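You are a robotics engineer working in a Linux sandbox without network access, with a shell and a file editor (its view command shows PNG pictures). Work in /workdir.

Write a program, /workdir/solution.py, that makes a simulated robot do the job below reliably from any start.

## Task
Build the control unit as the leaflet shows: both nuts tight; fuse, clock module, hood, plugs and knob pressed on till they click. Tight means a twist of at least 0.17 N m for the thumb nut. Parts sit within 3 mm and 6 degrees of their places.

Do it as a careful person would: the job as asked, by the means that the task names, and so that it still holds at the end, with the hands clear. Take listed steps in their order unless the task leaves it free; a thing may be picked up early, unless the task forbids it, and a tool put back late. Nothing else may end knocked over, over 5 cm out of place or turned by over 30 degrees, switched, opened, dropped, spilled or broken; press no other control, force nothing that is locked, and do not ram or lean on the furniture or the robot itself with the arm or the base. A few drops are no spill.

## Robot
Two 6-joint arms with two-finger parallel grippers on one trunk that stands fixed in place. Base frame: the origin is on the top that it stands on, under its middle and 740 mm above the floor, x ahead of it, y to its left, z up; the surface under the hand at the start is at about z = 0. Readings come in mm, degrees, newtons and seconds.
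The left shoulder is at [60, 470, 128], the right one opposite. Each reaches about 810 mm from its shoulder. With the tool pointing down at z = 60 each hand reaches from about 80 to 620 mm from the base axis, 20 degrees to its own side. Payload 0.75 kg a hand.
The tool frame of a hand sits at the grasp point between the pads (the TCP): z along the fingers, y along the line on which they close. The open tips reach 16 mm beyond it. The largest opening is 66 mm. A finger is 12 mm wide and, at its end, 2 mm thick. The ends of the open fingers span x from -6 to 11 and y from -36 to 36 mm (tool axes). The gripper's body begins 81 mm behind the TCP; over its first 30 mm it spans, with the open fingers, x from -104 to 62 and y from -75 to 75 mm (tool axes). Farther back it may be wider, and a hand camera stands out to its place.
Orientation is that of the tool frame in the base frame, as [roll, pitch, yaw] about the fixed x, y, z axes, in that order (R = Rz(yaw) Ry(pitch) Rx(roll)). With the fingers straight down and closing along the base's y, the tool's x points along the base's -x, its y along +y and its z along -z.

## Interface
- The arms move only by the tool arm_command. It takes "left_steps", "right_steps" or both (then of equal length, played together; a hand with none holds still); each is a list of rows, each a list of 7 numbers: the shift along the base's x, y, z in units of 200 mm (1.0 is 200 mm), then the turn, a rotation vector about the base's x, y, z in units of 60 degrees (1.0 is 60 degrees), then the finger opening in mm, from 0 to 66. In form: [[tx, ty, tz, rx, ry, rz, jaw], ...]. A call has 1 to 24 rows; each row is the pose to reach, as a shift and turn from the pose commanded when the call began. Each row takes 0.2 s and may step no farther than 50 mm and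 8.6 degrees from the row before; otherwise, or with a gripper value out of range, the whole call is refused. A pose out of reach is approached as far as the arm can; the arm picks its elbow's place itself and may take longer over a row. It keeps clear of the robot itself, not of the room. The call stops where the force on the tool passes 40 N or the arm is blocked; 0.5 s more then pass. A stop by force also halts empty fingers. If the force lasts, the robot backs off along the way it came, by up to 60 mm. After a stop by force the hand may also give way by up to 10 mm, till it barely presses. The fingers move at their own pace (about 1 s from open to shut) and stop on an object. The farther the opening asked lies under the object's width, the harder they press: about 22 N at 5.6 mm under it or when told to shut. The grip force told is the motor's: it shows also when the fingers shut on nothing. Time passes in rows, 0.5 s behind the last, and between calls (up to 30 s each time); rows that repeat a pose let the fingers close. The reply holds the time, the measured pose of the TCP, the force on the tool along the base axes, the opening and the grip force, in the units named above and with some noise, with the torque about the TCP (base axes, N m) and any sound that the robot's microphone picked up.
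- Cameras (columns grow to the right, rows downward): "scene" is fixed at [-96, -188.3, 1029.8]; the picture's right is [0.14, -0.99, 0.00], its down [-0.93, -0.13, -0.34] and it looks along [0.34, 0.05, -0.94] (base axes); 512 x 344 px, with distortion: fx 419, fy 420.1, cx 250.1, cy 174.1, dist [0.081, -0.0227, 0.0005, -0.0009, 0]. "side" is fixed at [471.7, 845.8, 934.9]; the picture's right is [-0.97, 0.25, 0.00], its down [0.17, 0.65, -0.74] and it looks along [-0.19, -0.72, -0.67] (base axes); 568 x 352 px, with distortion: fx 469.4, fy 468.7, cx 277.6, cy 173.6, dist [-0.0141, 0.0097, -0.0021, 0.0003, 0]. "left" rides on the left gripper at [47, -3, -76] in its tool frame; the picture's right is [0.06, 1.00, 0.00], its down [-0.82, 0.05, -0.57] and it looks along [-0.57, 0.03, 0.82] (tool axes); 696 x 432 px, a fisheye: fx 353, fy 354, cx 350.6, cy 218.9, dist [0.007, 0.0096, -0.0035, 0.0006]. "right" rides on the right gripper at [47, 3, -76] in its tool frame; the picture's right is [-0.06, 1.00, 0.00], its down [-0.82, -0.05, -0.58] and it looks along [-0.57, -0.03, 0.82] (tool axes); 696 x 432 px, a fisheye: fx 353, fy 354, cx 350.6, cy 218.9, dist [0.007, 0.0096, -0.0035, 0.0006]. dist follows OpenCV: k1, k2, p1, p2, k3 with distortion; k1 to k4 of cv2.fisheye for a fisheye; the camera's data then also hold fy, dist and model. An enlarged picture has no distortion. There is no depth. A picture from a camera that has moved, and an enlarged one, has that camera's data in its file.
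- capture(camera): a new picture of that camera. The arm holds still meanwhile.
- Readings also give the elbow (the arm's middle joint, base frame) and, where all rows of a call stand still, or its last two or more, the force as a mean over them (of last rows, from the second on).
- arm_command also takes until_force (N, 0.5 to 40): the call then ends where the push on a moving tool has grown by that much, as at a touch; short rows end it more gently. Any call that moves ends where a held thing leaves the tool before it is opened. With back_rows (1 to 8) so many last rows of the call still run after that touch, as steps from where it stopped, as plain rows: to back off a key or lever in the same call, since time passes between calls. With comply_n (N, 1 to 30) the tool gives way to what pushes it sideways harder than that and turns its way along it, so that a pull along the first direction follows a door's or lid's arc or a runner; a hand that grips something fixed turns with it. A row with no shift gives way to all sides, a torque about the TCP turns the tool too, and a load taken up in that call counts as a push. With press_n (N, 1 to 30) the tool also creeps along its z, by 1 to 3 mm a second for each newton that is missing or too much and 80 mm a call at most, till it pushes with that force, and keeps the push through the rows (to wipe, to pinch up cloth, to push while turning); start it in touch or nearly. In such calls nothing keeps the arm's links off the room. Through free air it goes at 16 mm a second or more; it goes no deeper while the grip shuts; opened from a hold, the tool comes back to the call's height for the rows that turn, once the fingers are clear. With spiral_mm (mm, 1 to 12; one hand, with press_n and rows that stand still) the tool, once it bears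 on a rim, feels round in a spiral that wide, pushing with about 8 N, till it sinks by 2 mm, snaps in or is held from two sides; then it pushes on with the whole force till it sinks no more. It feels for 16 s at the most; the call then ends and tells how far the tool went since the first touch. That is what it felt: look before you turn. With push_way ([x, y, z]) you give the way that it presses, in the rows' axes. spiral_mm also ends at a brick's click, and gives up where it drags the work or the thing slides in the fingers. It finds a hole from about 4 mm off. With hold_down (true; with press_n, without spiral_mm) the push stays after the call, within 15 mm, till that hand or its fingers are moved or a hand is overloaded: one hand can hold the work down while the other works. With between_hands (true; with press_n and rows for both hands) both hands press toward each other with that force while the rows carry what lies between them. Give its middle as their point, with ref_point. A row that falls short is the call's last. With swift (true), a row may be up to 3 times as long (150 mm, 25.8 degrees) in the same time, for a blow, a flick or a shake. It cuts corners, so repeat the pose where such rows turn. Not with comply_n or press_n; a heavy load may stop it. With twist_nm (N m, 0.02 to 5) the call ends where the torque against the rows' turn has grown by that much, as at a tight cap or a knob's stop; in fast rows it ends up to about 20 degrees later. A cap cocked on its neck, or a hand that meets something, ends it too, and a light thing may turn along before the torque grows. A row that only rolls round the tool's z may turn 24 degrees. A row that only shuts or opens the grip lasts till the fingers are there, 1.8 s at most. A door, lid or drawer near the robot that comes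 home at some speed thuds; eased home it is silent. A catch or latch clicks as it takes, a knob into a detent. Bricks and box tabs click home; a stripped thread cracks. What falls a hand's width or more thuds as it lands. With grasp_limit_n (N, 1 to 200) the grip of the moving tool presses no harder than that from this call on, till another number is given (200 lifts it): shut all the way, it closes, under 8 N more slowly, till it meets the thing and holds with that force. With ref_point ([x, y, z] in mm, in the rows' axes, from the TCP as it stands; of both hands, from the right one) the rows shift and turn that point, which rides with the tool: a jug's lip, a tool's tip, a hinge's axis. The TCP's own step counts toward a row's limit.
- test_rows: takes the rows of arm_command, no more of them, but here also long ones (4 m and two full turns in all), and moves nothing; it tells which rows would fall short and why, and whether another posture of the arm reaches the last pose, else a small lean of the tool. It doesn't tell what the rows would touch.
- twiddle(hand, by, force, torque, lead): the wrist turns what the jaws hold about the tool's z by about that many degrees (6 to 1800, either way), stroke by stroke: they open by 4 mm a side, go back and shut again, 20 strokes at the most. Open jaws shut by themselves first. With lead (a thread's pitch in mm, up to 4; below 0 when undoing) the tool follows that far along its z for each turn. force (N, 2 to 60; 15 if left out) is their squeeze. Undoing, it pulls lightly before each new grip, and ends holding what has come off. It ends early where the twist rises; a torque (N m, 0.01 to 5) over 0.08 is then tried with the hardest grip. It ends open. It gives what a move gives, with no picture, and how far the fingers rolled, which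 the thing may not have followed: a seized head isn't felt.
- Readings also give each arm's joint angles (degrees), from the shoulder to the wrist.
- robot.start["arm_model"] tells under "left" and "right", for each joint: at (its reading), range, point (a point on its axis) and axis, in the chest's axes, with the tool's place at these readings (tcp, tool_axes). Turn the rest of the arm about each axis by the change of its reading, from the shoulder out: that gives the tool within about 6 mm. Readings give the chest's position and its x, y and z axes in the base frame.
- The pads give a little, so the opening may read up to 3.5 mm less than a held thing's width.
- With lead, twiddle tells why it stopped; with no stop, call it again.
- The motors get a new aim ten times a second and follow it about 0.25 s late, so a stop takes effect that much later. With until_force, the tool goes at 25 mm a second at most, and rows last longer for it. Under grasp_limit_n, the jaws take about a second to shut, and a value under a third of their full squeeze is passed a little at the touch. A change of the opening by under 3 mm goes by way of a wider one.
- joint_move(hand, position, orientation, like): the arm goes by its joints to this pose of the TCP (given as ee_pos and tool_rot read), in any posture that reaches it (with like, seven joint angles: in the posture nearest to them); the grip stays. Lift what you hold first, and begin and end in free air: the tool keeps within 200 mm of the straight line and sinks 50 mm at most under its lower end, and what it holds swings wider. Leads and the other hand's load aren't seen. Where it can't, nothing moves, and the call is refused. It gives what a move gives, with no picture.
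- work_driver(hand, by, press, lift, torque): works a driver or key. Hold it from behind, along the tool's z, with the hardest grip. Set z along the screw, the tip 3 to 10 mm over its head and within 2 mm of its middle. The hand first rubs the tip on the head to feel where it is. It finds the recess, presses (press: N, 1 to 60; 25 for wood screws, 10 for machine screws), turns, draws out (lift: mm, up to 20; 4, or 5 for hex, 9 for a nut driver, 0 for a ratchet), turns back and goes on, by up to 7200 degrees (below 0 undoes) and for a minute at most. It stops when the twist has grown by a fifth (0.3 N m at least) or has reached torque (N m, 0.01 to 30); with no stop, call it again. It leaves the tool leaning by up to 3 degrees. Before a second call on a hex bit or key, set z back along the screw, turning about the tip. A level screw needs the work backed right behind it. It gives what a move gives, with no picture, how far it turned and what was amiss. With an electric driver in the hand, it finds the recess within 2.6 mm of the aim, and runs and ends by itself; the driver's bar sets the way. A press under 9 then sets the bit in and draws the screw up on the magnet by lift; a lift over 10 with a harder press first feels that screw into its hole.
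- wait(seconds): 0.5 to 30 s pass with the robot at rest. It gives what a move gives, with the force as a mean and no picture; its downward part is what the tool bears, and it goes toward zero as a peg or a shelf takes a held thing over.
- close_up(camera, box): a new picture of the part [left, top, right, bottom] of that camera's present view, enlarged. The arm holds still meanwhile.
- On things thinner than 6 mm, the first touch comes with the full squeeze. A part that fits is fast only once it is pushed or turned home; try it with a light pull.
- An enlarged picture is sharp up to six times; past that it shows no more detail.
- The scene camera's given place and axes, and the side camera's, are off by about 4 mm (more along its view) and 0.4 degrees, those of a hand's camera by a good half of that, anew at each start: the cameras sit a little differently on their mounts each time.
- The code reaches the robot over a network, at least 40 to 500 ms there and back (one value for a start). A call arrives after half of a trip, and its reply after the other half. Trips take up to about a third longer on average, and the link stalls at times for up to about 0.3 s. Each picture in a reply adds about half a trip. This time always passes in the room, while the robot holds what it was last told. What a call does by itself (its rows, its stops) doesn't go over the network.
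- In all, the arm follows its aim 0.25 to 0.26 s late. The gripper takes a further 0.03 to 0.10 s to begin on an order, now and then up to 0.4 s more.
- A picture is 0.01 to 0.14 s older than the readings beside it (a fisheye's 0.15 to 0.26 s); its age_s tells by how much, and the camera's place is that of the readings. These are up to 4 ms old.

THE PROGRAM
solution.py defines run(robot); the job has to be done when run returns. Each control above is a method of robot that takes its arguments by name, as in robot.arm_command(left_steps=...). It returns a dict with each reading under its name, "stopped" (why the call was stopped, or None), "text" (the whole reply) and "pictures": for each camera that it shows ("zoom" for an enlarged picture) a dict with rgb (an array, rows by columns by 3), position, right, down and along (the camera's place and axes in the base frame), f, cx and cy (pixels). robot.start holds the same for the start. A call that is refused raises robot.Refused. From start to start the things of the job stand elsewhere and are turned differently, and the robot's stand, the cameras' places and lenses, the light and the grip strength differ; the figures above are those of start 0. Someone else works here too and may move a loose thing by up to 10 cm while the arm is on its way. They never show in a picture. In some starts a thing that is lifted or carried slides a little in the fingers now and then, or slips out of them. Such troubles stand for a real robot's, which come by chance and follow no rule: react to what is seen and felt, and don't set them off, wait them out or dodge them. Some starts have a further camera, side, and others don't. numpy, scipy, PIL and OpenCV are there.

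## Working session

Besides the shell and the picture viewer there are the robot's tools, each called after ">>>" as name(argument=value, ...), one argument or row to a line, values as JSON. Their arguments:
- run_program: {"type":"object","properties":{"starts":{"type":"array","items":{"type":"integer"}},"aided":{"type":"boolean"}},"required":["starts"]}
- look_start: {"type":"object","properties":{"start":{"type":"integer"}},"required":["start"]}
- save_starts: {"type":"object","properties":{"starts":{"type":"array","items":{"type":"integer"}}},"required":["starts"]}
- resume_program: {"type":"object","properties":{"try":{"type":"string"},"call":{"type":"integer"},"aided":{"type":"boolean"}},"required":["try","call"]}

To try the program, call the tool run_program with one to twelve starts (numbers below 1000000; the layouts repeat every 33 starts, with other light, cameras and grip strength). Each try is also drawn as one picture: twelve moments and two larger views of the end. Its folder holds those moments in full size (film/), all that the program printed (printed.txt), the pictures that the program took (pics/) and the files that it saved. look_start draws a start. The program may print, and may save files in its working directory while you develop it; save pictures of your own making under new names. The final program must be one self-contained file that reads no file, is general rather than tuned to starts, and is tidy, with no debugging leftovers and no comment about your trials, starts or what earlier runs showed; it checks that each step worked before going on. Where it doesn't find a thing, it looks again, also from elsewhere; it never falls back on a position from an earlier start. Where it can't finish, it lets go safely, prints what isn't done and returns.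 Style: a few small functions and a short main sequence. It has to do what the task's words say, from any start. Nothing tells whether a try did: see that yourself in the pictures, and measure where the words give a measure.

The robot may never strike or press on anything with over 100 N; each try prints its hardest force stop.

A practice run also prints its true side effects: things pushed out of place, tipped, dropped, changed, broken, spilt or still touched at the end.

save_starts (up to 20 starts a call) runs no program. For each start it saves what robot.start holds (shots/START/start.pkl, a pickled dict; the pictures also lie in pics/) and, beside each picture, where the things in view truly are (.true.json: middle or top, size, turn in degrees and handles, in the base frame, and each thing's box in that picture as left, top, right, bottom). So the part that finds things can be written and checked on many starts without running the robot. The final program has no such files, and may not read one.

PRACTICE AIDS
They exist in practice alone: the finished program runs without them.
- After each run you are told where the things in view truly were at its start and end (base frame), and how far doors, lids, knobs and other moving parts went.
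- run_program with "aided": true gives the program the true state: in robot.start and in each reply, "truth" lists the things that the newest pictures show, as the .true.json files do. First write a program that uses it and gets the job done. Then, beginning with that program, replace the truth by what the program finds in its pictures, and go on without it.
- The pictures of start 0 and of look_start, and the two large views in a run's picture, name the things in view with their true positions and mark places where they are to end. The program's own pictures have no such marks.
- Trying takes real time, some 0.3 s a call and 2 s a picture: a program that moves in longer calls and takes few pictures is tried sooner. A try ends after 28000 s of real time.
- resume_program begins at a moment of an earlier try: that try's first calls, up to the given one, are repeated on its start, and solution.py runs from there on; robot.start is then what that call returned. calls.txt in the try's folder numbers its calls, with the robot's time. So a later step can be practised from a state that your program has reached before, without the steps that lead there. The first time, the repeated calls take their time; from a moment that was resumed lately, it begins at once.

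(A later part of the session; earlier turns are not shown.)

>>> run_program(
  starts=[0,1,2,3,4,5,7,11],
)

```text
start 0: the program ran to its end; ended at 707 s after 439 calls; force stops 0; side effects: none; picture: runs/018_start0/film.png
truly, at the start (base frame, mm): control unit base middle [224.0, -34.0, 36.0], turned 3.0 degrees; supply board middle [337.0, -263.0, 22.0], turned -90.0 degrees; logic board middle [169.0, -340.0, 8.0], turned -81.0 degrees; display board middle [193.0, -207.0, 25.0], turned -19.0 degrees; spacer middle [237.0, 242.0, 11.0], turned 113.0 degrees; spacer middle [323.0, 112.0, 25.0], turned 119.0 degrees; spacer middle [345.0, -30.0, 11.0], turned 7.0 degrees; spacer middle [192.0, 136.0, 11.0], turned 160.0 degrees; thumb nut middle [429.0, 74.0, 21.0], turned 60.0 degrees; thumb nut middle [387.0, -128.0, 7.0], turned 1.0 degrees; blade fuse middle [346.0, -143.0, 3.0], turned 115.0 degrees; clock module middle [91.0, 56.0, 9.0], turned -56.0 degrees; terminal plug middle [436.0, -121.0, 13.0], turned -95.0 degrees; terminal plug middle [352.0, 224.0, 13.0], turned 160.0 degrees; control knob middle [210.0, -126.0, 8.0], turned -96.0 degrees; control unit hood middle [359.0, -429.0, 38.0], turned 33.0 degrees
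truly, at the end (base frame, mm): control unit base middle [221.0, -30.0, 36.0], turned 3.0 degrees; supply board middle [222.0, -30.0, 24.0], turned 3.0 degrees; logic board middle [169.0, -340.0, 8.0], turned -81.0 degrees; display board middle [193.0, -207.0, 25.0], turned -19.0 degrees; spacer middle [237.0, 242.0, 11.0], turned 113.0 degrees; spacer middle [283.0, -25.0, 28.0], turned 138.0 degrees; spacer middle [157.0, -47.0, 28.0], turned 9.0 degrees; spacer middle [159.0, -31.0, 28.0], turned -152.0 degrees; thumb nut middle [429.0, 74.0, 21.0], turned 60.0 degrees; thumb nut middle [387.0, -128.0, 7.0], turned 1.0 degrees; blade fuse middle [230.0, -27.0, 28.0], turned 3.0 degrees; clock module middle [91.0, 56.0, 9.0], turned -56.0 degrees; terminal plug middle [436.0, -121.0, 13.0], turned -95.0 degrees; terminal plug middle [352.0, 224.0, 13.0], turned 160.0 degrees; control knob middle [210.0, -126.0, 8.0], turned -96.0 degrees; control unit hood middle [359.0, -429.0, 38.0], turned 33.0 degrees
calibration [[ 0.88 -0.37  0.19 -2.14  0.04  1.23 -2.63  1.57  0.37 -0.07  0.05  0.03  0.7   0.52  0.67]
 [ 0.52 -0.12  0.07 -0.95 -1.58  4.23 -2.46 -0.76  2.55  0.12 -0.19 -0.09 -0.7  -0.52 -0.67]] 2756 4382
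2 the spacer is not on the unit
4 the fingers missed the logic board
4 the fingers missed the logic board

start 1: the program ran to its end; ended at 307 s after 190 calls; force stops 0; side effects: none; picture: runs/018_start1/film.png
truly, at the start (base frame, mm): control unit base middle [113.0, -42.0, 36.0], turned 98.0 degrees; supply board middle [158.0, -283.0, 9.0], turned -105.0 degrees; logic board middle [420.0, -290.0, 21.0], turned 72.0 degrees; display board middle [247.0, -293.0, 29.0], turned -94.0 degrees; spacer middle [353.0, -139.0, 11.0], turned 176.0 degrees; spacer middle [318.0, -195.0, 11.0], turned -123.0 degrees; spacer middle [418.0, 179.0, 11.0], turned 150.0 degrees; spacer middle [307.0, -212.0, 7.0], turned 174.0 degrees; thumb nut middle [234.0, -102.0, 7.0], turned -156.0 degrees; thumb nut middle [219.0, 91.0, 21.0], turned 101.0 degrees; blade fuse middle [318.0, 172.0, 3.0], turned -27.0 degrees; clock module middle [544.0, 195.0, 9.0], turned 65.0 degrees; terminal plug middle [119.0, 105.0, 13.0], turned -74.0 degrees; terminal plug middle [350.0, -94.0, 13.0], turned 16.0 degrees; control knob middle [457.0, -103.0, 8.0], turned 71.0 degrees; control unit hood middle [309.0, -532.0, 38.0], turned 114.0 degrees
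truly, at the end (base frame, mm): control unit base middle [113.0, -42.0, 36.0], turned 98.0 degrees; supply board middle [113.0, -41.0, 24.0], turned 98.0 degrees; logic board middle [420.0, -290.0, 21.0], turned 72.0 degrees; display board middle [247.0, -293.0, 29.0], turned -94.0 degrees; spacer middle [353.0, -139.0, 11.0], turned 176.0 degrees; spacer middle [318.0, -195.0, 11.0], turned -123.0 degrees; spacer middle [418.0, 179.0, 11.0], turned 150.0 degrees; spacer middle [307.0, -212.0, 7.0], turned 174.0 degrees; thumb nut middle [234.0, -102.0, 7.0], turned -156.0 degrees; thumb nut middle [219.0, 91.0, 21.0], turned 101.0 degrees; blade fuse middle [318.0, 172.0, 3.0], turned -27.0 degrees; clock module middle [544.0, 195.0, 9.0], turned 65.0 degrees; terminal plug middle [119.0, 105.0, 13.0], turned -74.0 degrees; terminal plug middle [350.0, -94.0, 13.0], turned 16.0 degrees; control knob middle [457.0, -103.0, 8.0], turned 71.0 degrees; control unit hood middle [309.0, -532.0, 38.0], turned 114.0 degrees
calibration [[-0.42  0.41 -0.75  0.33 -0.19  0.83  0.16 -2.96 -0.45  0.1  -0.02  0.02 -0.57  0.54 -0.33]
 [-0.73  0.07  0.2   1.38  0.33  1.01 -1.43  0.2  -3.06  0.12 -0.11 -0.07  0.57 -0.54  0.33]] 2368 3905
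1 there is no way to grasp the fuse
1 there is no way to grasp the fuse

start 2: the program ran to its end; ended at 493 s after 303 calls; force stops 0; side effects: none; picture: runs/018_start2/film.png
truly, at the start (base frame, mm): control unit base middle [387.0, -97.0, 36.0], turned 5.0 degrees; supply board middle [315.0, -255.0, 22.0], turned -90.0 degrees; logic board middle [440.0, -227.0, 16.0], turned -93.0 degrees; display board middle [202.0, -263.0, 24.0], turned -34.0 degrees; spacer middle [442.0, -29.0, 11.0], turned 161.0 degrees; spacer middle [278.0, 236.0, 11.0], turned 142.0 degrees; spacer middle [459.0, 194.0, 11.0], turned 42.0 degrees; spacer middle [179.0, -61.0, 11.0], turned -99.0 degrees; thumb nut middle [371.0, 13.0, 7.0], turned -9.0 degrees; thumb nut middle [452.0, 30.0, 7.0], turned -111.0 degrees; blade fuse middle [178.0, 9.0, 3.0], turned -153.0 degrees; clock module middle [297.0, 33.0, 9.0], turned 19.0 degrees; terminal plug middle [131.0, 16.0, 13.0], turned -103.0 degrees; terminal plug middle [317.0, 225.0, 13.0], turned -33.0 degrees; control knob middle [241.0, 19.0, 8.0], turned -105.0 degrees; control unit hood middle [293.0, -454.0, 38.0], turned 52.0 degrees
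truly, at the end (base frame, mm): control unit base middle [387.0, -97.0, 36.0], turned 5.0 degrees; supply board middle [387.0, -97.0, 24.0], turned 5.0 degrees; logic board middle [440.0, -227.0, 16.0], turned -93.0 degrees; display board middle [202.0, -263.0, 24.0], turned -34.0 degrees; spacer middle [442.0, -29.0, 11.0], turned 161.0 degrees; spacer middle [278.0, 236.0, 11.0], turned 142.0 degrees; spacer middle [459.0, 194.0, 11.0], turned 42.0 degrees; spacer middle [179.0, -61.0, 11.0], turned -99.0 degrees; thumb nut middle [371.0, 13.0, 7.0], turned -9.0 degrees; thumb nut middle [452.0, 30.0, 7.0], turned -111.0 degrees; blade fuse middle [396.0, -93.0, 35.0], turned 5.0 degrees; clock module middle [297.0, 33.0, 9.0], turned 19.0 degrees; terminal plug middle [131.0, 16.0, 13.0], turned -103.0 degrees; terminal plug middle [317.0, 225.0, 13.0], turned -33.0 degrees; control knob middle [241.0, 19.0, 8.0], turned -105.0 degrees; control unit hood middle [293.0, -454.0, 38.0], turned 52.0 degrees
calibration [[-0.77  0.35 -0.38  2.53  0.04  0.4  -2.28  3.34 -0.23  0.16 -0.24 -0.2  -0.18 -1.51 -0.19]
 [ 0.41 -0.05 -0.02 -1.33 -0.23 -2.39 -1.09 -0.91 -1.02 -0.11  0.17  0.11  0.18  1.51  0.19]] 2824 4442
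1 the fuse does not go in
1 no fuse is to be seen

start 3: the program ran to its end; ended at 440 s after 248 calls; force stops 1, the hardest at 41 N; side effects: none; picture: runs/018_start3/film.png
truly, at the start (base frame, mm): control unit base middle [260.0, -43.0, 36.0], turned -88.0 degrees; supply board middle [171.0, -299.0, 18.0], turned -174.0 degrees; logic board middle [377.0, -63.0, 8.0], turned -71.0 degrees; display board middle [97.0, -160.0, 16.0], turned -95.0 degrees; spacer middle [153.0, 102.0, 11.0], turned 30.0 degrees; spacer middle [273.0, 73.0, 25.0], turned 95.0 degrees; spacer middle [460.0, 250.0, 11.0], turned -97.0 degrees; spacer middle [292.0, -158.0, 11.0], turned -126.0 degrees; thumb nut middle [502.0, 216.0, 7.0], turned -116.0 degrees; thumb nut middle [158.0, -11.0, 7.0], turned -10.0 degrees; blade fuse middle [466.0, 23.0, 3.0], turned -106.0 degrees; clock module middle [409.0, 89.0, 17.0], turned -90.0 degrees; terminal plug middle [487.0, 165.0, 13.0], turned -171.0 degrees; terminal plug middle [333.0, 40.0, 13.0], turned -180.0 degrees; control knob middle [182.0, 192.0, 8.0], turned 138.0 degrees; control unit hood middle [266.0, -463.0, 38.0], turned 137.0 degrees
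truly, at the end (base frame, mm): control unit base middle [258.0, -42.0, 36.0], turned -89.0 degrees; supply board middle [321.0, -50.0, 11.0], turned -97.0 degrees; logic board middle [377.0, -63.0, 8.0], turned -71.0 degrees; display board middle [97.0, -160.0, 16.0], turned -95.0 degrees; spacer middle [153.0, 102.0, 11.0], turned 30.0 degrees; spacer middle [273.0, 73.0, 25.0], turned 95.0 degrees; spacer middle [460.0, 250.0, 11.0], turned -97.0 degrees; spacer middle [292.0, -158.0, 11.0], turned -126.0 degrees; thumb nut middle [502.0, 216.0, 7.0], turned -116.0 degrees; thumb nut middle [158.0, -11.0, 7.0], turned -10.0 degrees; blade fuse middle [315.0, -58.0, 10.0], turned 81.0 degrees; clock module middle [409.0, 89.0, 17.0], turned -90.0 degrees; terminal plug middle [487.0, 165.0, 13.0], turned -171.0 degrees; terminal plug middle [333.0, 40.0, 13.0], turned -180.0 degrees; control knob middle [182.0, 192.0, 8.0], turned 138.0 degrees; control unit hood middle [266.0, -463.0, 38.0], turned 137.0 degrees
calibration [[ 0.5   0.24 -0.47 -2.71 -2.01 -2.25 -0.78  2.38 -0.19  0.14  0.07  0.01 -0.3   1.98 -0.47]
 [-1.1   0.11  0.05  2.77 -1.21 -6.45 -0.88  2.29  0.42  0.34 -0.02 -0.09  0.3  -1.98  0.47]] 3113 5459
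1 the left arm was stopped: stopped in row 4 (left hand): the force on the tool passed its limit at 41 N (the readings are from after the stop); the commanded pose is now the measured one
1 no fuse is to be seen

start 4: the program ran to its end; ended at 760 s after 543 calls; force stops 0; side effects: none; picture: runs/018_start4/film.png
truly, at the start (base frame, mm): control unit base middle [264.0, -51.0, 36.0], turned -98.0 degrees; supply board middle [226.0, -240.0, 22.0], turned -88.0 degrees; logic board middle [304.0, -238.0, 21.0], turned -88.0 degrees; display board middle [56.0, -252.0, 23.0], turned 156.0 degrees; spacer middle [193.0, 269.0, 11.0], turned -74.0 degrees; spacer middle [389.0, 255.0, 23.0], turned -94.0 degrees; spacer middle [197.0, 189.0, 7.0], turned -92.0 degrees; spacer middle [335.0, 49.0, 11.0], turned 21.0 degrees; thumb nut middle [103.0, 100.0, 7.0], turned 169.0 degrees; thumb nut middle [364.0, -87.0, 7.0], turned -92.0 degrees; blade fuse middle [156.0, 33.0, 3.0], turned 70.0 degrees; clock module middle [291.0, 54.0, 7.0], turned 180.0 degrees; terminal plug middle [98.0, -61.0, 13.0], turned 79.0 degrees; terminal plug middle [382.0, 11.0, 13.0], turned 173.0 degrees; control knob middle [170.0, -171.0, 11.0], turned 142.0 degrees; control unit hood middle [315.0, -434.0, 38.0], turned 109.0 degrees
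truly, at the end (base frame, mm): control unit base middle [261.0, -52.0, 36.0], turned -97.0 degrees; supply board middle [261.0, -52.0, 24.0], turned -97.0 degrees; logic board middle [261.0, -52.0, 47.0], turned -97.0 degrees; display board middle [261.0, -51.0, 78.0], turned -96.0 degrees; spacer middle [271.0, 9.0, 51.0], turned -65.0 degrees; spacer middle [257.0, -113.0, 51.0], turned -7.0 degrees; spacer middle [257.0, -114.0, 28.0], turned 27.0 degrees; spacer middle [271.0, 10.0, 28.0], turned 3.0 degrees; thumb nut middle [103.0, 100.0, 7.0], turned 169.0 degrees; thumb nut middle [271.0, 10.0, 76.0], turned -64.0 degrees; blade fuse middle [263.0, -60.0, 28.0], turned 83.0 degrees; clock module middle [264.0, -55.0, 55.0], turned -96.0 degrees; terminal plug middle [98.0, -61.0, 13.0], turned 79.0 degrees; terminal plug middle [382.0, 11.0, 13.0], turned 173.0 degrees; control knob middle [170.0, -171.0, 11.0], turned 142.0 degrees; control unit hood middle [315.0, -434.0, 38.0], turned 109.0 degrees
calibration [[ 0.67 -0.08 -0.05 -1.47  2.47 -0.84 -0.29  1.28  1.05  0.07 -0.06 -0.06  0.9   0.43  0.58]
 [ 1.13 -0.13 -0.08 -2.48  0.37  2.31  2.04 -0.11 -2.74  0.15  0.05  0.05 -0.9  -0.43 -0.58]] 2363 3834

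start 5: the program ran to its end; ended at 460 s after 311 calls; force stops 0; side effects: none; picture: runs/018_start5/film.png
truly, at the start (base frame, mm): control unit base middle [364.0, -66.0, 36.0], turned -172.0 degrees; supply board middle [243.0, -183.0, 9.0], turned 18.0 degrees; logic board middle [393.0, -305.0, 21.0], turned -90.0 degrees; display board middle [144.0, -289.0, 18.0], turned 0.0 degrees; spacer middle [142.0, -19.0, 11.0], turned 8.0 degrees; spacer middle [362.0, -154.0, 11.0], turned 152.0 degrees; spacer middle [269.0, 170.0, 7.0], turned -2.0 degrees; spacer middle [455.0, 198.0, 11.0], turned 92.0 degrees; thumb nut middle [131.0, 116.0, 7.0], turned -150.0 degrees; thumb nut middle [430.0, -172.0, 7.0], turned 84.0 degrees; blade fuse middle [174.0, -50.0, 3.0], turned -113.0 degrees; clock module middle [515.0, 190.0, 9.0], turned 65.0 degrees; terminal plug middle [510.0, 103.0, 13.0], turned -146.0 degrees; terminal plug middle [408.0, 176.0, 10.0], turned -79.0 degrees; control knob middle [324.0, 106.0, 22.0], turned 97.0 degrees; control unit hood middle [292.0, -522.0, 38.0], turned -101.0 degrees
truly, at the end (base frame, mm): control unit base middle [359.0, -71.0, 36.0], turned -174.0 degrees; supply board middle [358.0, -72.0, 24.0], turned -174.0 degrees; logic board middle [393.0, -305.0, 21.0], turned -90.0 degrees; display board middle [144.0, -289.0, 18.0], turned 0.0 degrees; spacer middle [142.0, -19.0, 11.0], turned 8.0 degrees; spacer middle [362.0, -154.0, 11.0], turned 152.0 degrees; spacer middle [269.0, 170.0, 7.0], turned -2.0 degrees; spacer middle [455.0, 198.0, 11.0], turned 92.0 degrees; thumb nut middle [131.0, 116.0, 7.0], turned -150.0 degrees; thumb nut middle [430.0, -172.0, 7.0],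 turned 84.0 degrees; blade fuse middle [351.0, -75.0, 34.0], turned -174.0 degrees; clock module middle [515.0, 190.0, 9.0], turned 65.0 degrees; terminal plug middle [510.0, 103.0, 13.0], turned -146.0 degrees; terminal plug middle [408.0, 176.0, 10.0], turned -79.0 degrees; control knob middle [324.0, 106.0, 22.0], turned 97.0 degrees; control unit hood middle [292.0, -522.0, 38.0], turned -101.0 degrees
calibration [[ 0.1   0.23 -0.51  1.09  1.97  3.55 -0.7  -1.03  2.56  0.15 -0.04  0.01 -0.01  0.31 -0.13]
 [-0.11 -0.18  0.3   1.77 -1.39  4.31 -3.68  1.19 -0.61  0.01 -0.06 -0.02  0.01 -0.31  0.13]] 3369 5444
1 the fuse does not go in
1 no fuse is to be seen

start 7: the program ran to its end; ended at 439 s after 289 calls; force stops 0; side effects: none; picture: runs/018_start7/film.png
truly, at the start (base frame, mm): control unit base middle [292.0, -48.0, 36.0], turned 90.0 degrees; supply board middle [92.0, -253.0, 9.0], turned 154.0 degrees; logic board middle [410.0, -342.0, 16.0], turned 94.0 degrees; display board middle [152.0, -43.0, 16.0], turned 58.0 degrees; spacer middle [159.0, 158.0, 11.0], turned 81.0 degrees; spacer middle [431.0, 44.0, 11.0], turned -54.0 degrees; spacer middle [198.0, 259.0, 7.0], turned -178.0 degrees; spacer middle [321.0, 107.0, 25.0], turned -136.0 degrees; thumb nut middle [495.0, 198.0, 7.0], turned -76.0 degrees; thumb nut middle [244.0, -204.0, 15.0], turned 156.0 degrees; blade fuse middle [414.0, -70.0, 3.0], turned 48.0 degrees; clock module middle [377.0, -127.0, 9.0], turned -168.0 degrees; terminal plug middle [95.0, 172.0, 13.0], turned -170.0 degrees; terminal plug middle [388.0, 25.0, 13.0], turned -92.0 degrees; control knob middle [187.0, 131.0, 11.0], turned -98.0 degrees; control unit hood middle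 [275.0, -441.0, 38.0], turned 94.0 degrees
truly, at the end (base frame, mm): control unit base middle [290.0, -47.0, 36.0], turned 89.0 degrees; supply board middle [290.0, -47.0, 24.0], turned 89.0 degrees; logic board middle [410.0, -342.0, 16.0], turned 94.0 degrees; display board middle [152.0, -42.0, 16.0], turned 58.0 degrees; spacer middle [159.0, 158.0, 11.0], turned 81.0 degrees; spacer middle [431.0, 44.0, 11.0], turned -54.0 degrees; spacer middle [198.0, 259.0, 7.0], turned -178.0 degrees; spacer middle [321.0, 107.0, 25.0], turned -136.0 degrees; thumb nut middle [495.0, 198.0, 7.0], turned -76.0 degrees; thumb nut middle [244.0, -204.0, 15.0], turned 156.0 degrees; blade fuse middle [278.0, -36.0, 23.0], turned 87.0 degrees; clock module middle [377.0, -127.0, 9.0], turned -168.0 degrees; terminal plug middle [95.0, 172.0, 13.0], turned -170.0 degrees; terminal plug middle [388.0, 25.0, 13.0], turned -92.0 degrees; control knob middle [187.0, 131.0, 11.0], turned -98.0 degrees; control unit hood middle [275.0, -441.0, 38.0], turned 94.0 degrees
calibration [[ 0.59 -0.02  0.07 -1.99  2.31  1.07  2.64  1.39 -0.7   0.08 -0.04 -0.04 -0.33  3.13  0.41]
 [-1.26  0.15  0.29  4.75  1.   -0.3   1.43  3.87  2.14  0.23 -0.01 -0.05  0.33 -3.13 -0.41]] 2861 4895
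1 the fuse does not go in
1 no fuse is to be seen

start 11: the program crashed; ended at 416 s after 221 calls; force stops 0; side effects: none; picture: runs/018_start11/film.png
truly, at the start (base frame, mm): control unit base middle [244.0, -46.0, 36.0], turned -94.0 degrees; supply board middle [146.0, -253.0, 9.0], turned 94.0 degrees; logic board middle [384.0, -203.0, 21.0], turned 92.0 degrees; display board middle [140.0, 9.0, 16.0], turned -115.0 degrees; spacer middle [480.0, 204.0, 11.0], turned 35.0 degrees; spacer middle [457.0, 116.0, 11.0], turned 95.0 degrees; spacer middle [323.0, -123.0, 11.0], turned 176.0 degrees; spacer middle [169.0, -111.0, 11.0], turned -150.0 degrees; thumb nut middle [141.0, 171.0, 7.0], turned 170.0 degrees; thumb nut middle [366.0, 239.0, 7.0], turned -73.0 degrees; blade fuse middle [419.0, 221.0, 3.0], turned 150.0 degrees; clock module middle [467.0, -211.0, 9.0], turned -141.0 degrees; terminal plug middle [349.0, -30.0, 13.0], turned 96.0 degrees; terminal plug middle [545.0, 240.0, 13.0], turned -24.0 degrees; control knob middle [397.0, -19.0, 8.0], turned -51.0 degrees; control unit hood middle [344.0, -459.0, 38.0], turned 163.0 degrees
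truly, at the end (base frame, mm): control unit base middle [243.0, -49.0, 36.0], turned -94.0 degrees; supply board middle [243.0, -50.0, 24.0], turned -94.0 degrees; logic board middle [384.0, -203.0, 21.0], turned 92.0 degrees; display board middle [140.0, 9.0, 16.0], turned -115.0 degrees; spacer middle [480.0, 204.0, 11.0], turned 35.0 degrees; spacer middle [457.0, 116.0, 11.0], turned 95.0 degrees; spacer middle [323.0, -123.0, 11.0], turned 176.0 degrees; spacer middle [169.0, -111.0, 11.0], turned -150.0 degrees; thumb nut middle [141.0, 171.0, 7.0], turned 170.0 degrees; thumb nut middle [366.0, 239.0, 7.0], turned -73.0 degrees; blade fuse middle [419.0, 221.0, 3.0], turned 150.0 degrees; clock module middle [467.0, -211.0, 9.0], turned -141.0 degrees; terminal plug middle [349.0, -30.0, 13.0], turned 96.0 degrees; terminal plug middle [545.0, 240.0, 13.0], turned -24.0 degrees; control knob middle [397.0, -19.0, 8.0], turned -51.0 degrees; control unit hood middle [344.0, -459.0, 38.0], turned 163.0 degrees
calibration [[-0.38  0.21 -0.18  1.74 -0.34 -0.85 -1.1   1.82  2.36  0.03 -0.39 -0.3   0.22 -1.    1.12]
 [ 0.81  0.18 -0.43 -1.72 -1.06  0.16 -1.56 -1.79 -2.5   0.05 -0.21 -0.13 -0.22  1.   -1.12]] 2257 3990
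0 the supply board does not go in
Traceback (most recent call last):
  File "solution.py", line 8, in run
    try: install(B,kind,place,entry); break
         ~~~~~~~^^^^^^^^^^^^^^^^^^^^
  File "/workdir/src/m_main.py", line 18, in install
    clicked = mount(bench, arm, place, entry)
  File "/workdir/src/k_handling.py", line 137, in mount
    tool = thread_on(bench, arm, place, entry)
  File "/workdir/src/k_handling.py", line 131, in thread_on
    raise Trouble(f'the {arm.held.kind} does not go in')
S.Trouble: the supply board does not go in

During handling of the above exception, another exception occurred:

Traceback (most recent call last):
  File "solution.py", line 12, in run
    recover(B); B.survey([s[0] for s in STEPS[i:]])
                ~~~~~~~~^^^^^^^^^^^^^^^^^^^^^^^^^^^
  File "/workdir/src/j_bench.py", line 34, in survey
    raise Trouble('the unit is not to be seen')
S.Trouble: the unit is not to be seen
```

```bash
cd /workdir; sq(){ sed 's/  */ /g;s/\[ /[/g;s/ \]/]/g;s/-0\. /0 /g;s/ 0\. / 0 /g' "$@"; }; sq runs/018_start4/log.txt | grep -v creep | cut -c1-190
```

```text
survey 1.12 tray:0.46 foam:0.49 rack:0.58 hood:0.52 supp:0.48 logi:0.46 disp:0.40 spac:0.73 spac:0.61 nut:0.61 fuse:0.59 oran:0.56 nut:0.56 gree:0.52 spac:0.50 spac:0.50 cloc:0.45 knob:0.43
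===== 0 supply board
checkpoint 0 call 61 clock 88.10
examine right [0.6 -0.2 -0.8 -0.2 -1.5 -0.1] tilt 0.43 0.33 [p1]
hover [-0.8 -0.1 -0.1 -0.1 0 -0.1] 0.59 tilt 0.43 [-35.4 3. 20.5] [p2]
shut [-0.3 0 0.1 -0.3 -0.2 0.1] 21.10 21.80
in hand [0.2 0.2 0.6 0 -0.7 -0.] [0.2 0.2 0 -0.2 -0.3 -0.] 0.59 0.58 21.10 [p3]
unit [-0.2 1.5 -0.5 0 0 -0.4] [0. 0 0 0 0 -0.] 0.01 [p4]
in hand [-0.1 0.1 0 0.2 0.1 0.] [-0.1 0.1 0 0.1 0.1 0.] 0.58 0.59 21.10 [p5]
probe [0. -0.8 52. -0.1 0.3 0.3] [-5.2 -4.7] [-0.5, 0.4, 1.9]
push 2 [0.4 -0.8 -0.4 -0.2 0.4 0.5] [-0.9, -0.7, 6.9]
placed [-0.1 0 -0.1 0.2 0 -0.] 0.52 [p6]
===== 1 fuse
checkpoint 1 call 99 clock 164.90
examine right [-0.2 0.5 -2.2 -0.4 -1.7 1.2] tilt 88.66 0.67 0.67 [p7]
hover [-0.1 -0.9 0 0. 0.1 0.2] 0.69 tilt 43.66 [0 14.9 20.1] [p8]
shut [-0.9 -0.3 1.9 0.5 0 0.1] 18.00 18.70
in hand [-1.9 0 -0.1 -0.2 -2. 0.5] [-1.9 0 0 -0.2 -2. 0.5] 0.57 0.57 18.00 [p9]
unit [0 -0.4 -0.6 0 0 0.3] [0. 0.1 0 0 0. -0.2] 0.33 [p10]
probe [1.1 1.2 5.7 0.1 2. -0.3] [-1.8 -1.9] [-1.0, -4.7, 3.9]
in hand [-0.1 0 0.2 0 -0.1 0.1] [0 0 0. -0.1 0 0.1] 0.60 0.59 18.00 [p11]
unit [0.2 0 -0.5 0 0. -0.5] [0. 0 0 0 0. -0.] 0.52 [p12]
probe [-0.3 1.2 4.6 0 -0.3 0.5] [-2.3 -2.3] [-0.5, 2.7, 5.2]
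in hand [0 0 0.2 0 0.4 -0.] [0.1 0 0. 0 0.4 -0.] 0.54 0.53 18.00 [p13]
unit [-1.2 -0.9 0.2 0 0 0.2] [0 0 0. 0 0 0.] 0.48 [p14]
probe [1.2 1.3 4.2 0 -0.2 0.] [-2.7 -2.7] [-0.5, -0.6, 5.3]
push 2 [1.3 1.8 3.4 0.2 -0.6 0.1] [-1.1, -1.3, 8.8]
 ** heard: snap
push 7 [1.5 1.2 0.1 0.1 -0.9 0.2] [-0.5, -1.1, 9.0]
placed [-0.2 0.2 0.8 1.2 0 -0.1] 0.67 [p15]
===== 2 spacer
checkpoint 2 call 178 clock 270.20
examine left [1.3 -0.6 -1.9 0 -1. -4.1] tilt 0.47 0.72 0.73 [p16]
hover [-0.6 0.8 0 -0.1 0 0.] 0.77 tilt 0.47 [2. -2.7 24.5] [p17]
shut [-0.8 0.8 -1.1 0.3 0.3 0.3] 12.70 14
in hand [-0.4 0.4 -0.8 0.1 -0.4 0.] [-0.7 0.3 0 0. -0.2 0.] 0.69 0.69 12.70 [p18]
unit [-0.1 0.1 0.9 -0.1 0.1 0.1] [-0.2 0.2 0 0 0.1 -0.] 0.50 [p19]
probe [-0.3 -0.1 53.2 -0.9 -0.4 -0.4] [-2.3 -2.2] [1.1, -3.2, 2.3]
in hand [0.1 0 -0.4 0 -0.1 -0.] [0 0 0 0 0.1 0.] 0.70 0.70 12.70 [p20]
unit [0. 0 0.2 -0.1 0.1 0.3] [-0.3 0.4 0 0 0 0.] 0.46 [p21]
probe [0.4 -0.2 54.5 -0.9 -0.6 -0.2] [-1.1 -0.9] [0.6, -2.3, 1.8]
in hand [0.1 0 -0.1 0 0 -0.] [0. 0 0 0 0 -0.] 0.69 0.69 12.70 [p22]
unit [-0.1 -0.1 0.4 -0.1 0 -0.1] [-0.3 0.4 0 0 0 0.] 0.51 [p23]
probe [0.1 -0.2 50. -0.3 0 -0.6] [-5.5 -5.5] [-0.4, -0.4, 1.8]
push 2 [0.1 0.5 0.1 -0.3 0 -0.5] [-0.5, -1.0, 8.1]
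placed [-0.5 -0.3 -0.6 0.1 0.1 2.3] 0.69 [p24]
===== 3 spacer
checkpoint 3 call 249 clock 361.80
examine left [-0.3 0.2 -1.9 1.5 0.9 0.2] tilt 88.32 0.70 0.70 [p25]
hover [0.2 -1.5 0 0. 0 0.] 0.77 tilt 43.32 [-0.4 7.2 23.9] [p26]
shut [1.4 0.1 0.6 -0.2 -0.4 0.3] 12.50 14
in hand [0.5 0.3 -1. 0 0.7 0.] [0 0.3 0 0.1 0.5 -0.1] 0.38 0.36 12.50 [p27]
unit [0.1 -0.5 -1.2 -0.1 -0.2 -0.] [-0.1 0.2 0 0 0. -0.1] 0.40 [p28]
probe [-0.3 0.1 50.8 -1.9 -0.9 0.5] [-4.6 -4.3] [0.3, 0.2, 2.7]
push 2 [-1.1 -0.7 1.2 -2.4 -0.8 0.7] [0.9, -1.8, 2.5]
placed [-0.2 -0.1 0.4 -0.2 -0.2 -2.1] 0.55 [p29]
===== 4 logic board
checkpoint 4 call 289 clock 420.80
examine right [0.8 0.2 -1.8 -1.6 -0.6 0.] tilt 1.07 0.35 [p30]
hover [-0.8 -0.5 0 0.2 0 -0.1] 0.45 tilt 1.07 [34.6 6. 20.] [p31]
shut [-0.1 -0.1 -0.2 0.1 -0.1 0.] 17.70 18.40
in hand [-0.4 -0.5 -0.9 0.1 -0.7 1.2] [-0.6 -0.6 0 -0.3 -1.2 1.2] 0.56 0.51 17.70 [p32]
unit [-0.6 0.3 0.5 -0.1 -0.1 -0.3] [0.2 0 0 0. 0 0.1] 0.13 [p33]
in hand [0. 0.2 -0.1 -0.1 0 -0.3] [0. 0.2 0 -0.2 0 -0.3] 0.56 0.56 17.70 [p34]
probe [0 -1. 28.1 0.3 0.1 -0.2] [-4.9 -5.3] [-0.5, 0.7, 2.2]
push 2 [0.7 -0.1 -1. 0.3 0.1 -0.3] [-0.6, 0.7, 4.6]
placed [0. 0 -0.3 0.4 0.4 -0.] 0.46 [p35]
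===== 5 clock module
checkpoint 5 call 328 clock 472.50
examine right [0.3 0.8 -2.1 -0.4 -3.2 -0.6] tilt 89.56 0.40 0.46 [p36]
hover [-0.7 -1.3 0 -0.1 0 -0.2] 0.70 tilt 2.57 [0.1 12.5 10.6] [p37]
shut [-5. 0.6 -0.5 0.2 0.3 0.9] 22.80 23.40
in hand [-1.4 0 -0.9 -0.2 -2. 0.2] [-2.1 0 0 0 1.7 0.2] 0.60 0.61 22.80 [p38]
down [0.2 -0.2 -1.9 1.9 1.1 0.1]
examine right [5.8 -8.9 -18.7 -71.6 -44.3 -3.8] tilt 7.06 0.42 0.43 [p39]
hover [0.2 1. 0 0. 0 -1.] 0.64 tilt 7.06 [0.1 3.6 26.5] [p40]
shut [-4. -0.3 1.8 -0.5 0 0.4] 22.80 23.40
in hand [-1.5 0.1 -1.2 0.2 -3.7 0.] [-2. 0 0 0.5 -3.6 0.1] 0.55 0.50 22.80 [p41]
unit [-0.2 0 -0.3 0.3 0.2 0.2] [0. 0 0 0. 0 0.] 0.55 [p42]
probe [1.7 -1.2 2. 0.7 3.3 0.2] [-5.1 -5.] [0.4, 1.2, 2.9]
push 2 [1.8 -1.4 -2.1 0.7 3.4 0.2] [0.0, 0.7, 2.5]
push 7 [2. -0.4 -3.6 1. 3.3 0.2] [-0.6, -0.2, 7.0]
push 11 [2.5 0.9 -3.7 1.4 3.2 0.2] [-0.7, -0.1, 11.7]
push 15 [2.8 2. -4. 1.9 3. 0.2] [-1.3, 0.1, 16.9]
placed [2.3 1.2 0.4 -5.4 -5.3 2.3] 0.34 [p43]
press [1.1 0.3 3. 0.9 -0.3 0.1] [0.5, 0.7, 14.5]
press [1.2 0.9 3.1 1.3 -0.5 0.1] [0.9, -0.7, 17.0]
press [1.8 1.9 3. 1.6 -0.7 0.1] [-0.8, -1.9, 19.5]
placed [-3.5 -1.1 0.3 -14.2 6.8 -1.1] 0.36 [p44]
===== 6 spacer
checkpoint 6 call 398 clock 562.50
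examine left [0.3 -0.6 -0.5 -0.4 -1.1 -0.9] tilt 0.34 0.69 0.69 [p45]
hover [1.1 0.1 0 0 -0.1 -0.] 0.75 tilt 0.34 [3.3 -0.6 24.5] [p46]
shut [-0.3 0.5 -0.1 0 -0.1 -0.1] 12.80 14
in hand [0.2 0.4 -0.4 -0.1 0.1 0.] [0. 0.4 0 -0.1 0.3 0.] 0.21 0.21 12.80 [p47]
unit [0 -0.5 1.4 -0.1 0 -0.1] [0.2 0.1 0 0 0 -0.] 0.52 [p48]
probe [0.2 0.3 26.2 0 -0.1 -0.1] [-5.6 -5.6] [0.4, -1.1, 2.5]
push 2 [0.5 0.1 -1.2 0.1 -0.1 -0.1] [-0.4, -1.2, 6.3]
placed [-0.4 0.7 -1.7 0.7 -0.1 -2.8] 0.60 [p49]
===== 7 spacer
checkpoint 7 call 432 clock 608.40
examine left [0.1 -0.2 -0.3 -0.3 1.2 -7.6] tilt 0.28 0.80 0.81 [p50]
hover [0.3 0.7 0 0 0 0.] 0.82 tilt 11.81 [5.3 1.5 23.6] [p51]
shut [0.4 0.9 -0.9 0 -0.2 0.1] 12.70 14
in hand [0.2 0.4 0 -0.1 0.1 -0.] [0.2 0.4 0 -0.1 0.1 -0.] 0.26 0.26 12.70 [p52]
unit [-0.4 0.1 0.1 -0.1 0 0.1] [-0.1 -0.2 0 0 0 0.1] 0.43 [p53]
probe [-0.7 0.9 26.1 0.5 0 0.4] [-5.7 -5.7] [3.7, -14.5, 1.3]
push 2 [-0.4 1.8 -0.6 0.2 -0.1 0.7] [4.2, -13.6, -0.1]
placed [-0.8 -0.6 2.5 1. -0.7 5.4] 0.41 [p54]
===== 8 display board
checkpoint 8 call 465 clock 656.90
examine right [-0.3 0.5 -1. 1.1 -0.7 0.] tilt 5.47 0.44 [p55]
hover [0 0.3 -0.1 0 -0.1 -0.] 0.54 tilt 5.47 [-18.4 1.6 22.5] [p56]
shut [-0.4 -0.3 -0.4 -0.2 -0.1 0.1] 37.00 37.90
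in hand [-0.2 0.3 0 0.1 0.3 0.3] [-0.2 0.3 0 0.1 0.3 0.3] 0.44 0.44 37.00 [p57]
unit [-0.7 0.6 -0.7 0 0 0.6] [0.2 -0.1 0 0. 0 0.1] 0.00 [p58]
in hand [0 0 -0.1 0 0.3 0.] [0 0 0 0 0.2 0.] 0.42 0.42 37.00 [p59]
probe [0.1 -0.7 3.7 0.4 -0.2 0.1] [-6. -6.2] [0.0, -0.4, 2.3]
push 2 [0.1 -1. -1. 0.4 -0.2 0.1] [-1.4, -2.2, 5.5]
placed [-0.1 0 0.2 0.3 0.4 0.1] 0.32 [p60]
===== 9 nut
checkpoint 9 call 505 clock 710.90
examine right [0.7 -0.1 -0.8 -3.4 -2.5 -4.3] tilt 0.41 0.25 0.24 [p61]
hover [-0.9 -0.4 0 0 0 -0.] 0.51 tilt 0.41 [0 3.4 20.5] [p62]
shut [-0.2 0.9 -0.1 0.3 0.3 0.4] 22.50 23.80
in hand [-0.3 0.2 0.2 0.1 -0.9 0.1] [-0.3 0.2 0 0.1 -0.8 0.] 0.33 0.33 22.50 [p63]
unit [-1.1 -0.3 -0.3 0 -0.1 0.1] [0.2 -0.2 0 0 0 -0.1] 0.00 [p64]
probe [-0.8 -0.4 5.5 0.4 -0.3 0.3] [-2.7 -2.6] [3.5, 7.5, 3.7]
push 2 [-0.9 -0.3 5.5 0.5 -0.3 0.4] [3.6, 7.2, 5.0]
placed [0.3 0.1 5.6 0.6 0.4 2.2] 0.26 [p65]
checkpoint nut call 543 clock 759.90
```

```bash
cd /workdir && ls && wc -l src/*.py dev/*.py
```

```text
bak
data
data_old
dev
pics
runs
shots
solution.py
src
start0
    97 src/a_geometry.py
   172 src/b_shapes.py
    60 src/c_parts.py
    58 src/d_views.py
   101 src/e_fitting.py
   161 src/e_search.py
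   166 src/f_arms.py
    81 src/g_calibration.py
    74 src/h_survey.py
   136 src/i_planning.py
   134 src/j_bench.py
   173 src/k_handling.py
    32 src/m_main.py
    81 dev/D.py
    24 dev/S.py
    74 dev/ba.py
     4 dev/ed.py
    23 dev/fit1.py
    18 dev/fit2.py
    28 dev/fit3.py
    29 dev/kin.py
    13 dev/mont.py
     8 dev/show.py
    40 dev/sol_steps1.py
    23 dev/t_blob.py
    44 dev/t_cal.py
    56 dev/t_cal2.py
    19 dev/t_col.py
    57 dev/t_dims.py
    28 dev/t_find.py
    23 dev/t_fit.py
    15 dev/t_fit2.py
    19 dev/t_fit3.py
    16 dev/t_furn.py
    32 dev/t_furn2.py
    14 dev/t_grip.py
    30 dev/t_inv.py
    11 dev/t_jl.py
    18 dev/t_jr.py
     9 dev/t_map.py
    15 dev/t_meas.py
     5 dev/t_mot.py
    17 dev/t_ortho.py
    17 dev/t_ov.py
    16 dev/t_plan.py
    10 dev/t_recal.py
    14 dev/t_scale.py
    18 dev/t_seed.py
    17 dev/t_seed2.py
    12 dev/t_show.py
    36 dev/t_survey.py
    23 dev/t_true.py
    13 dev/t_wall.py
    48 dev/xl.py
  2462 total
```

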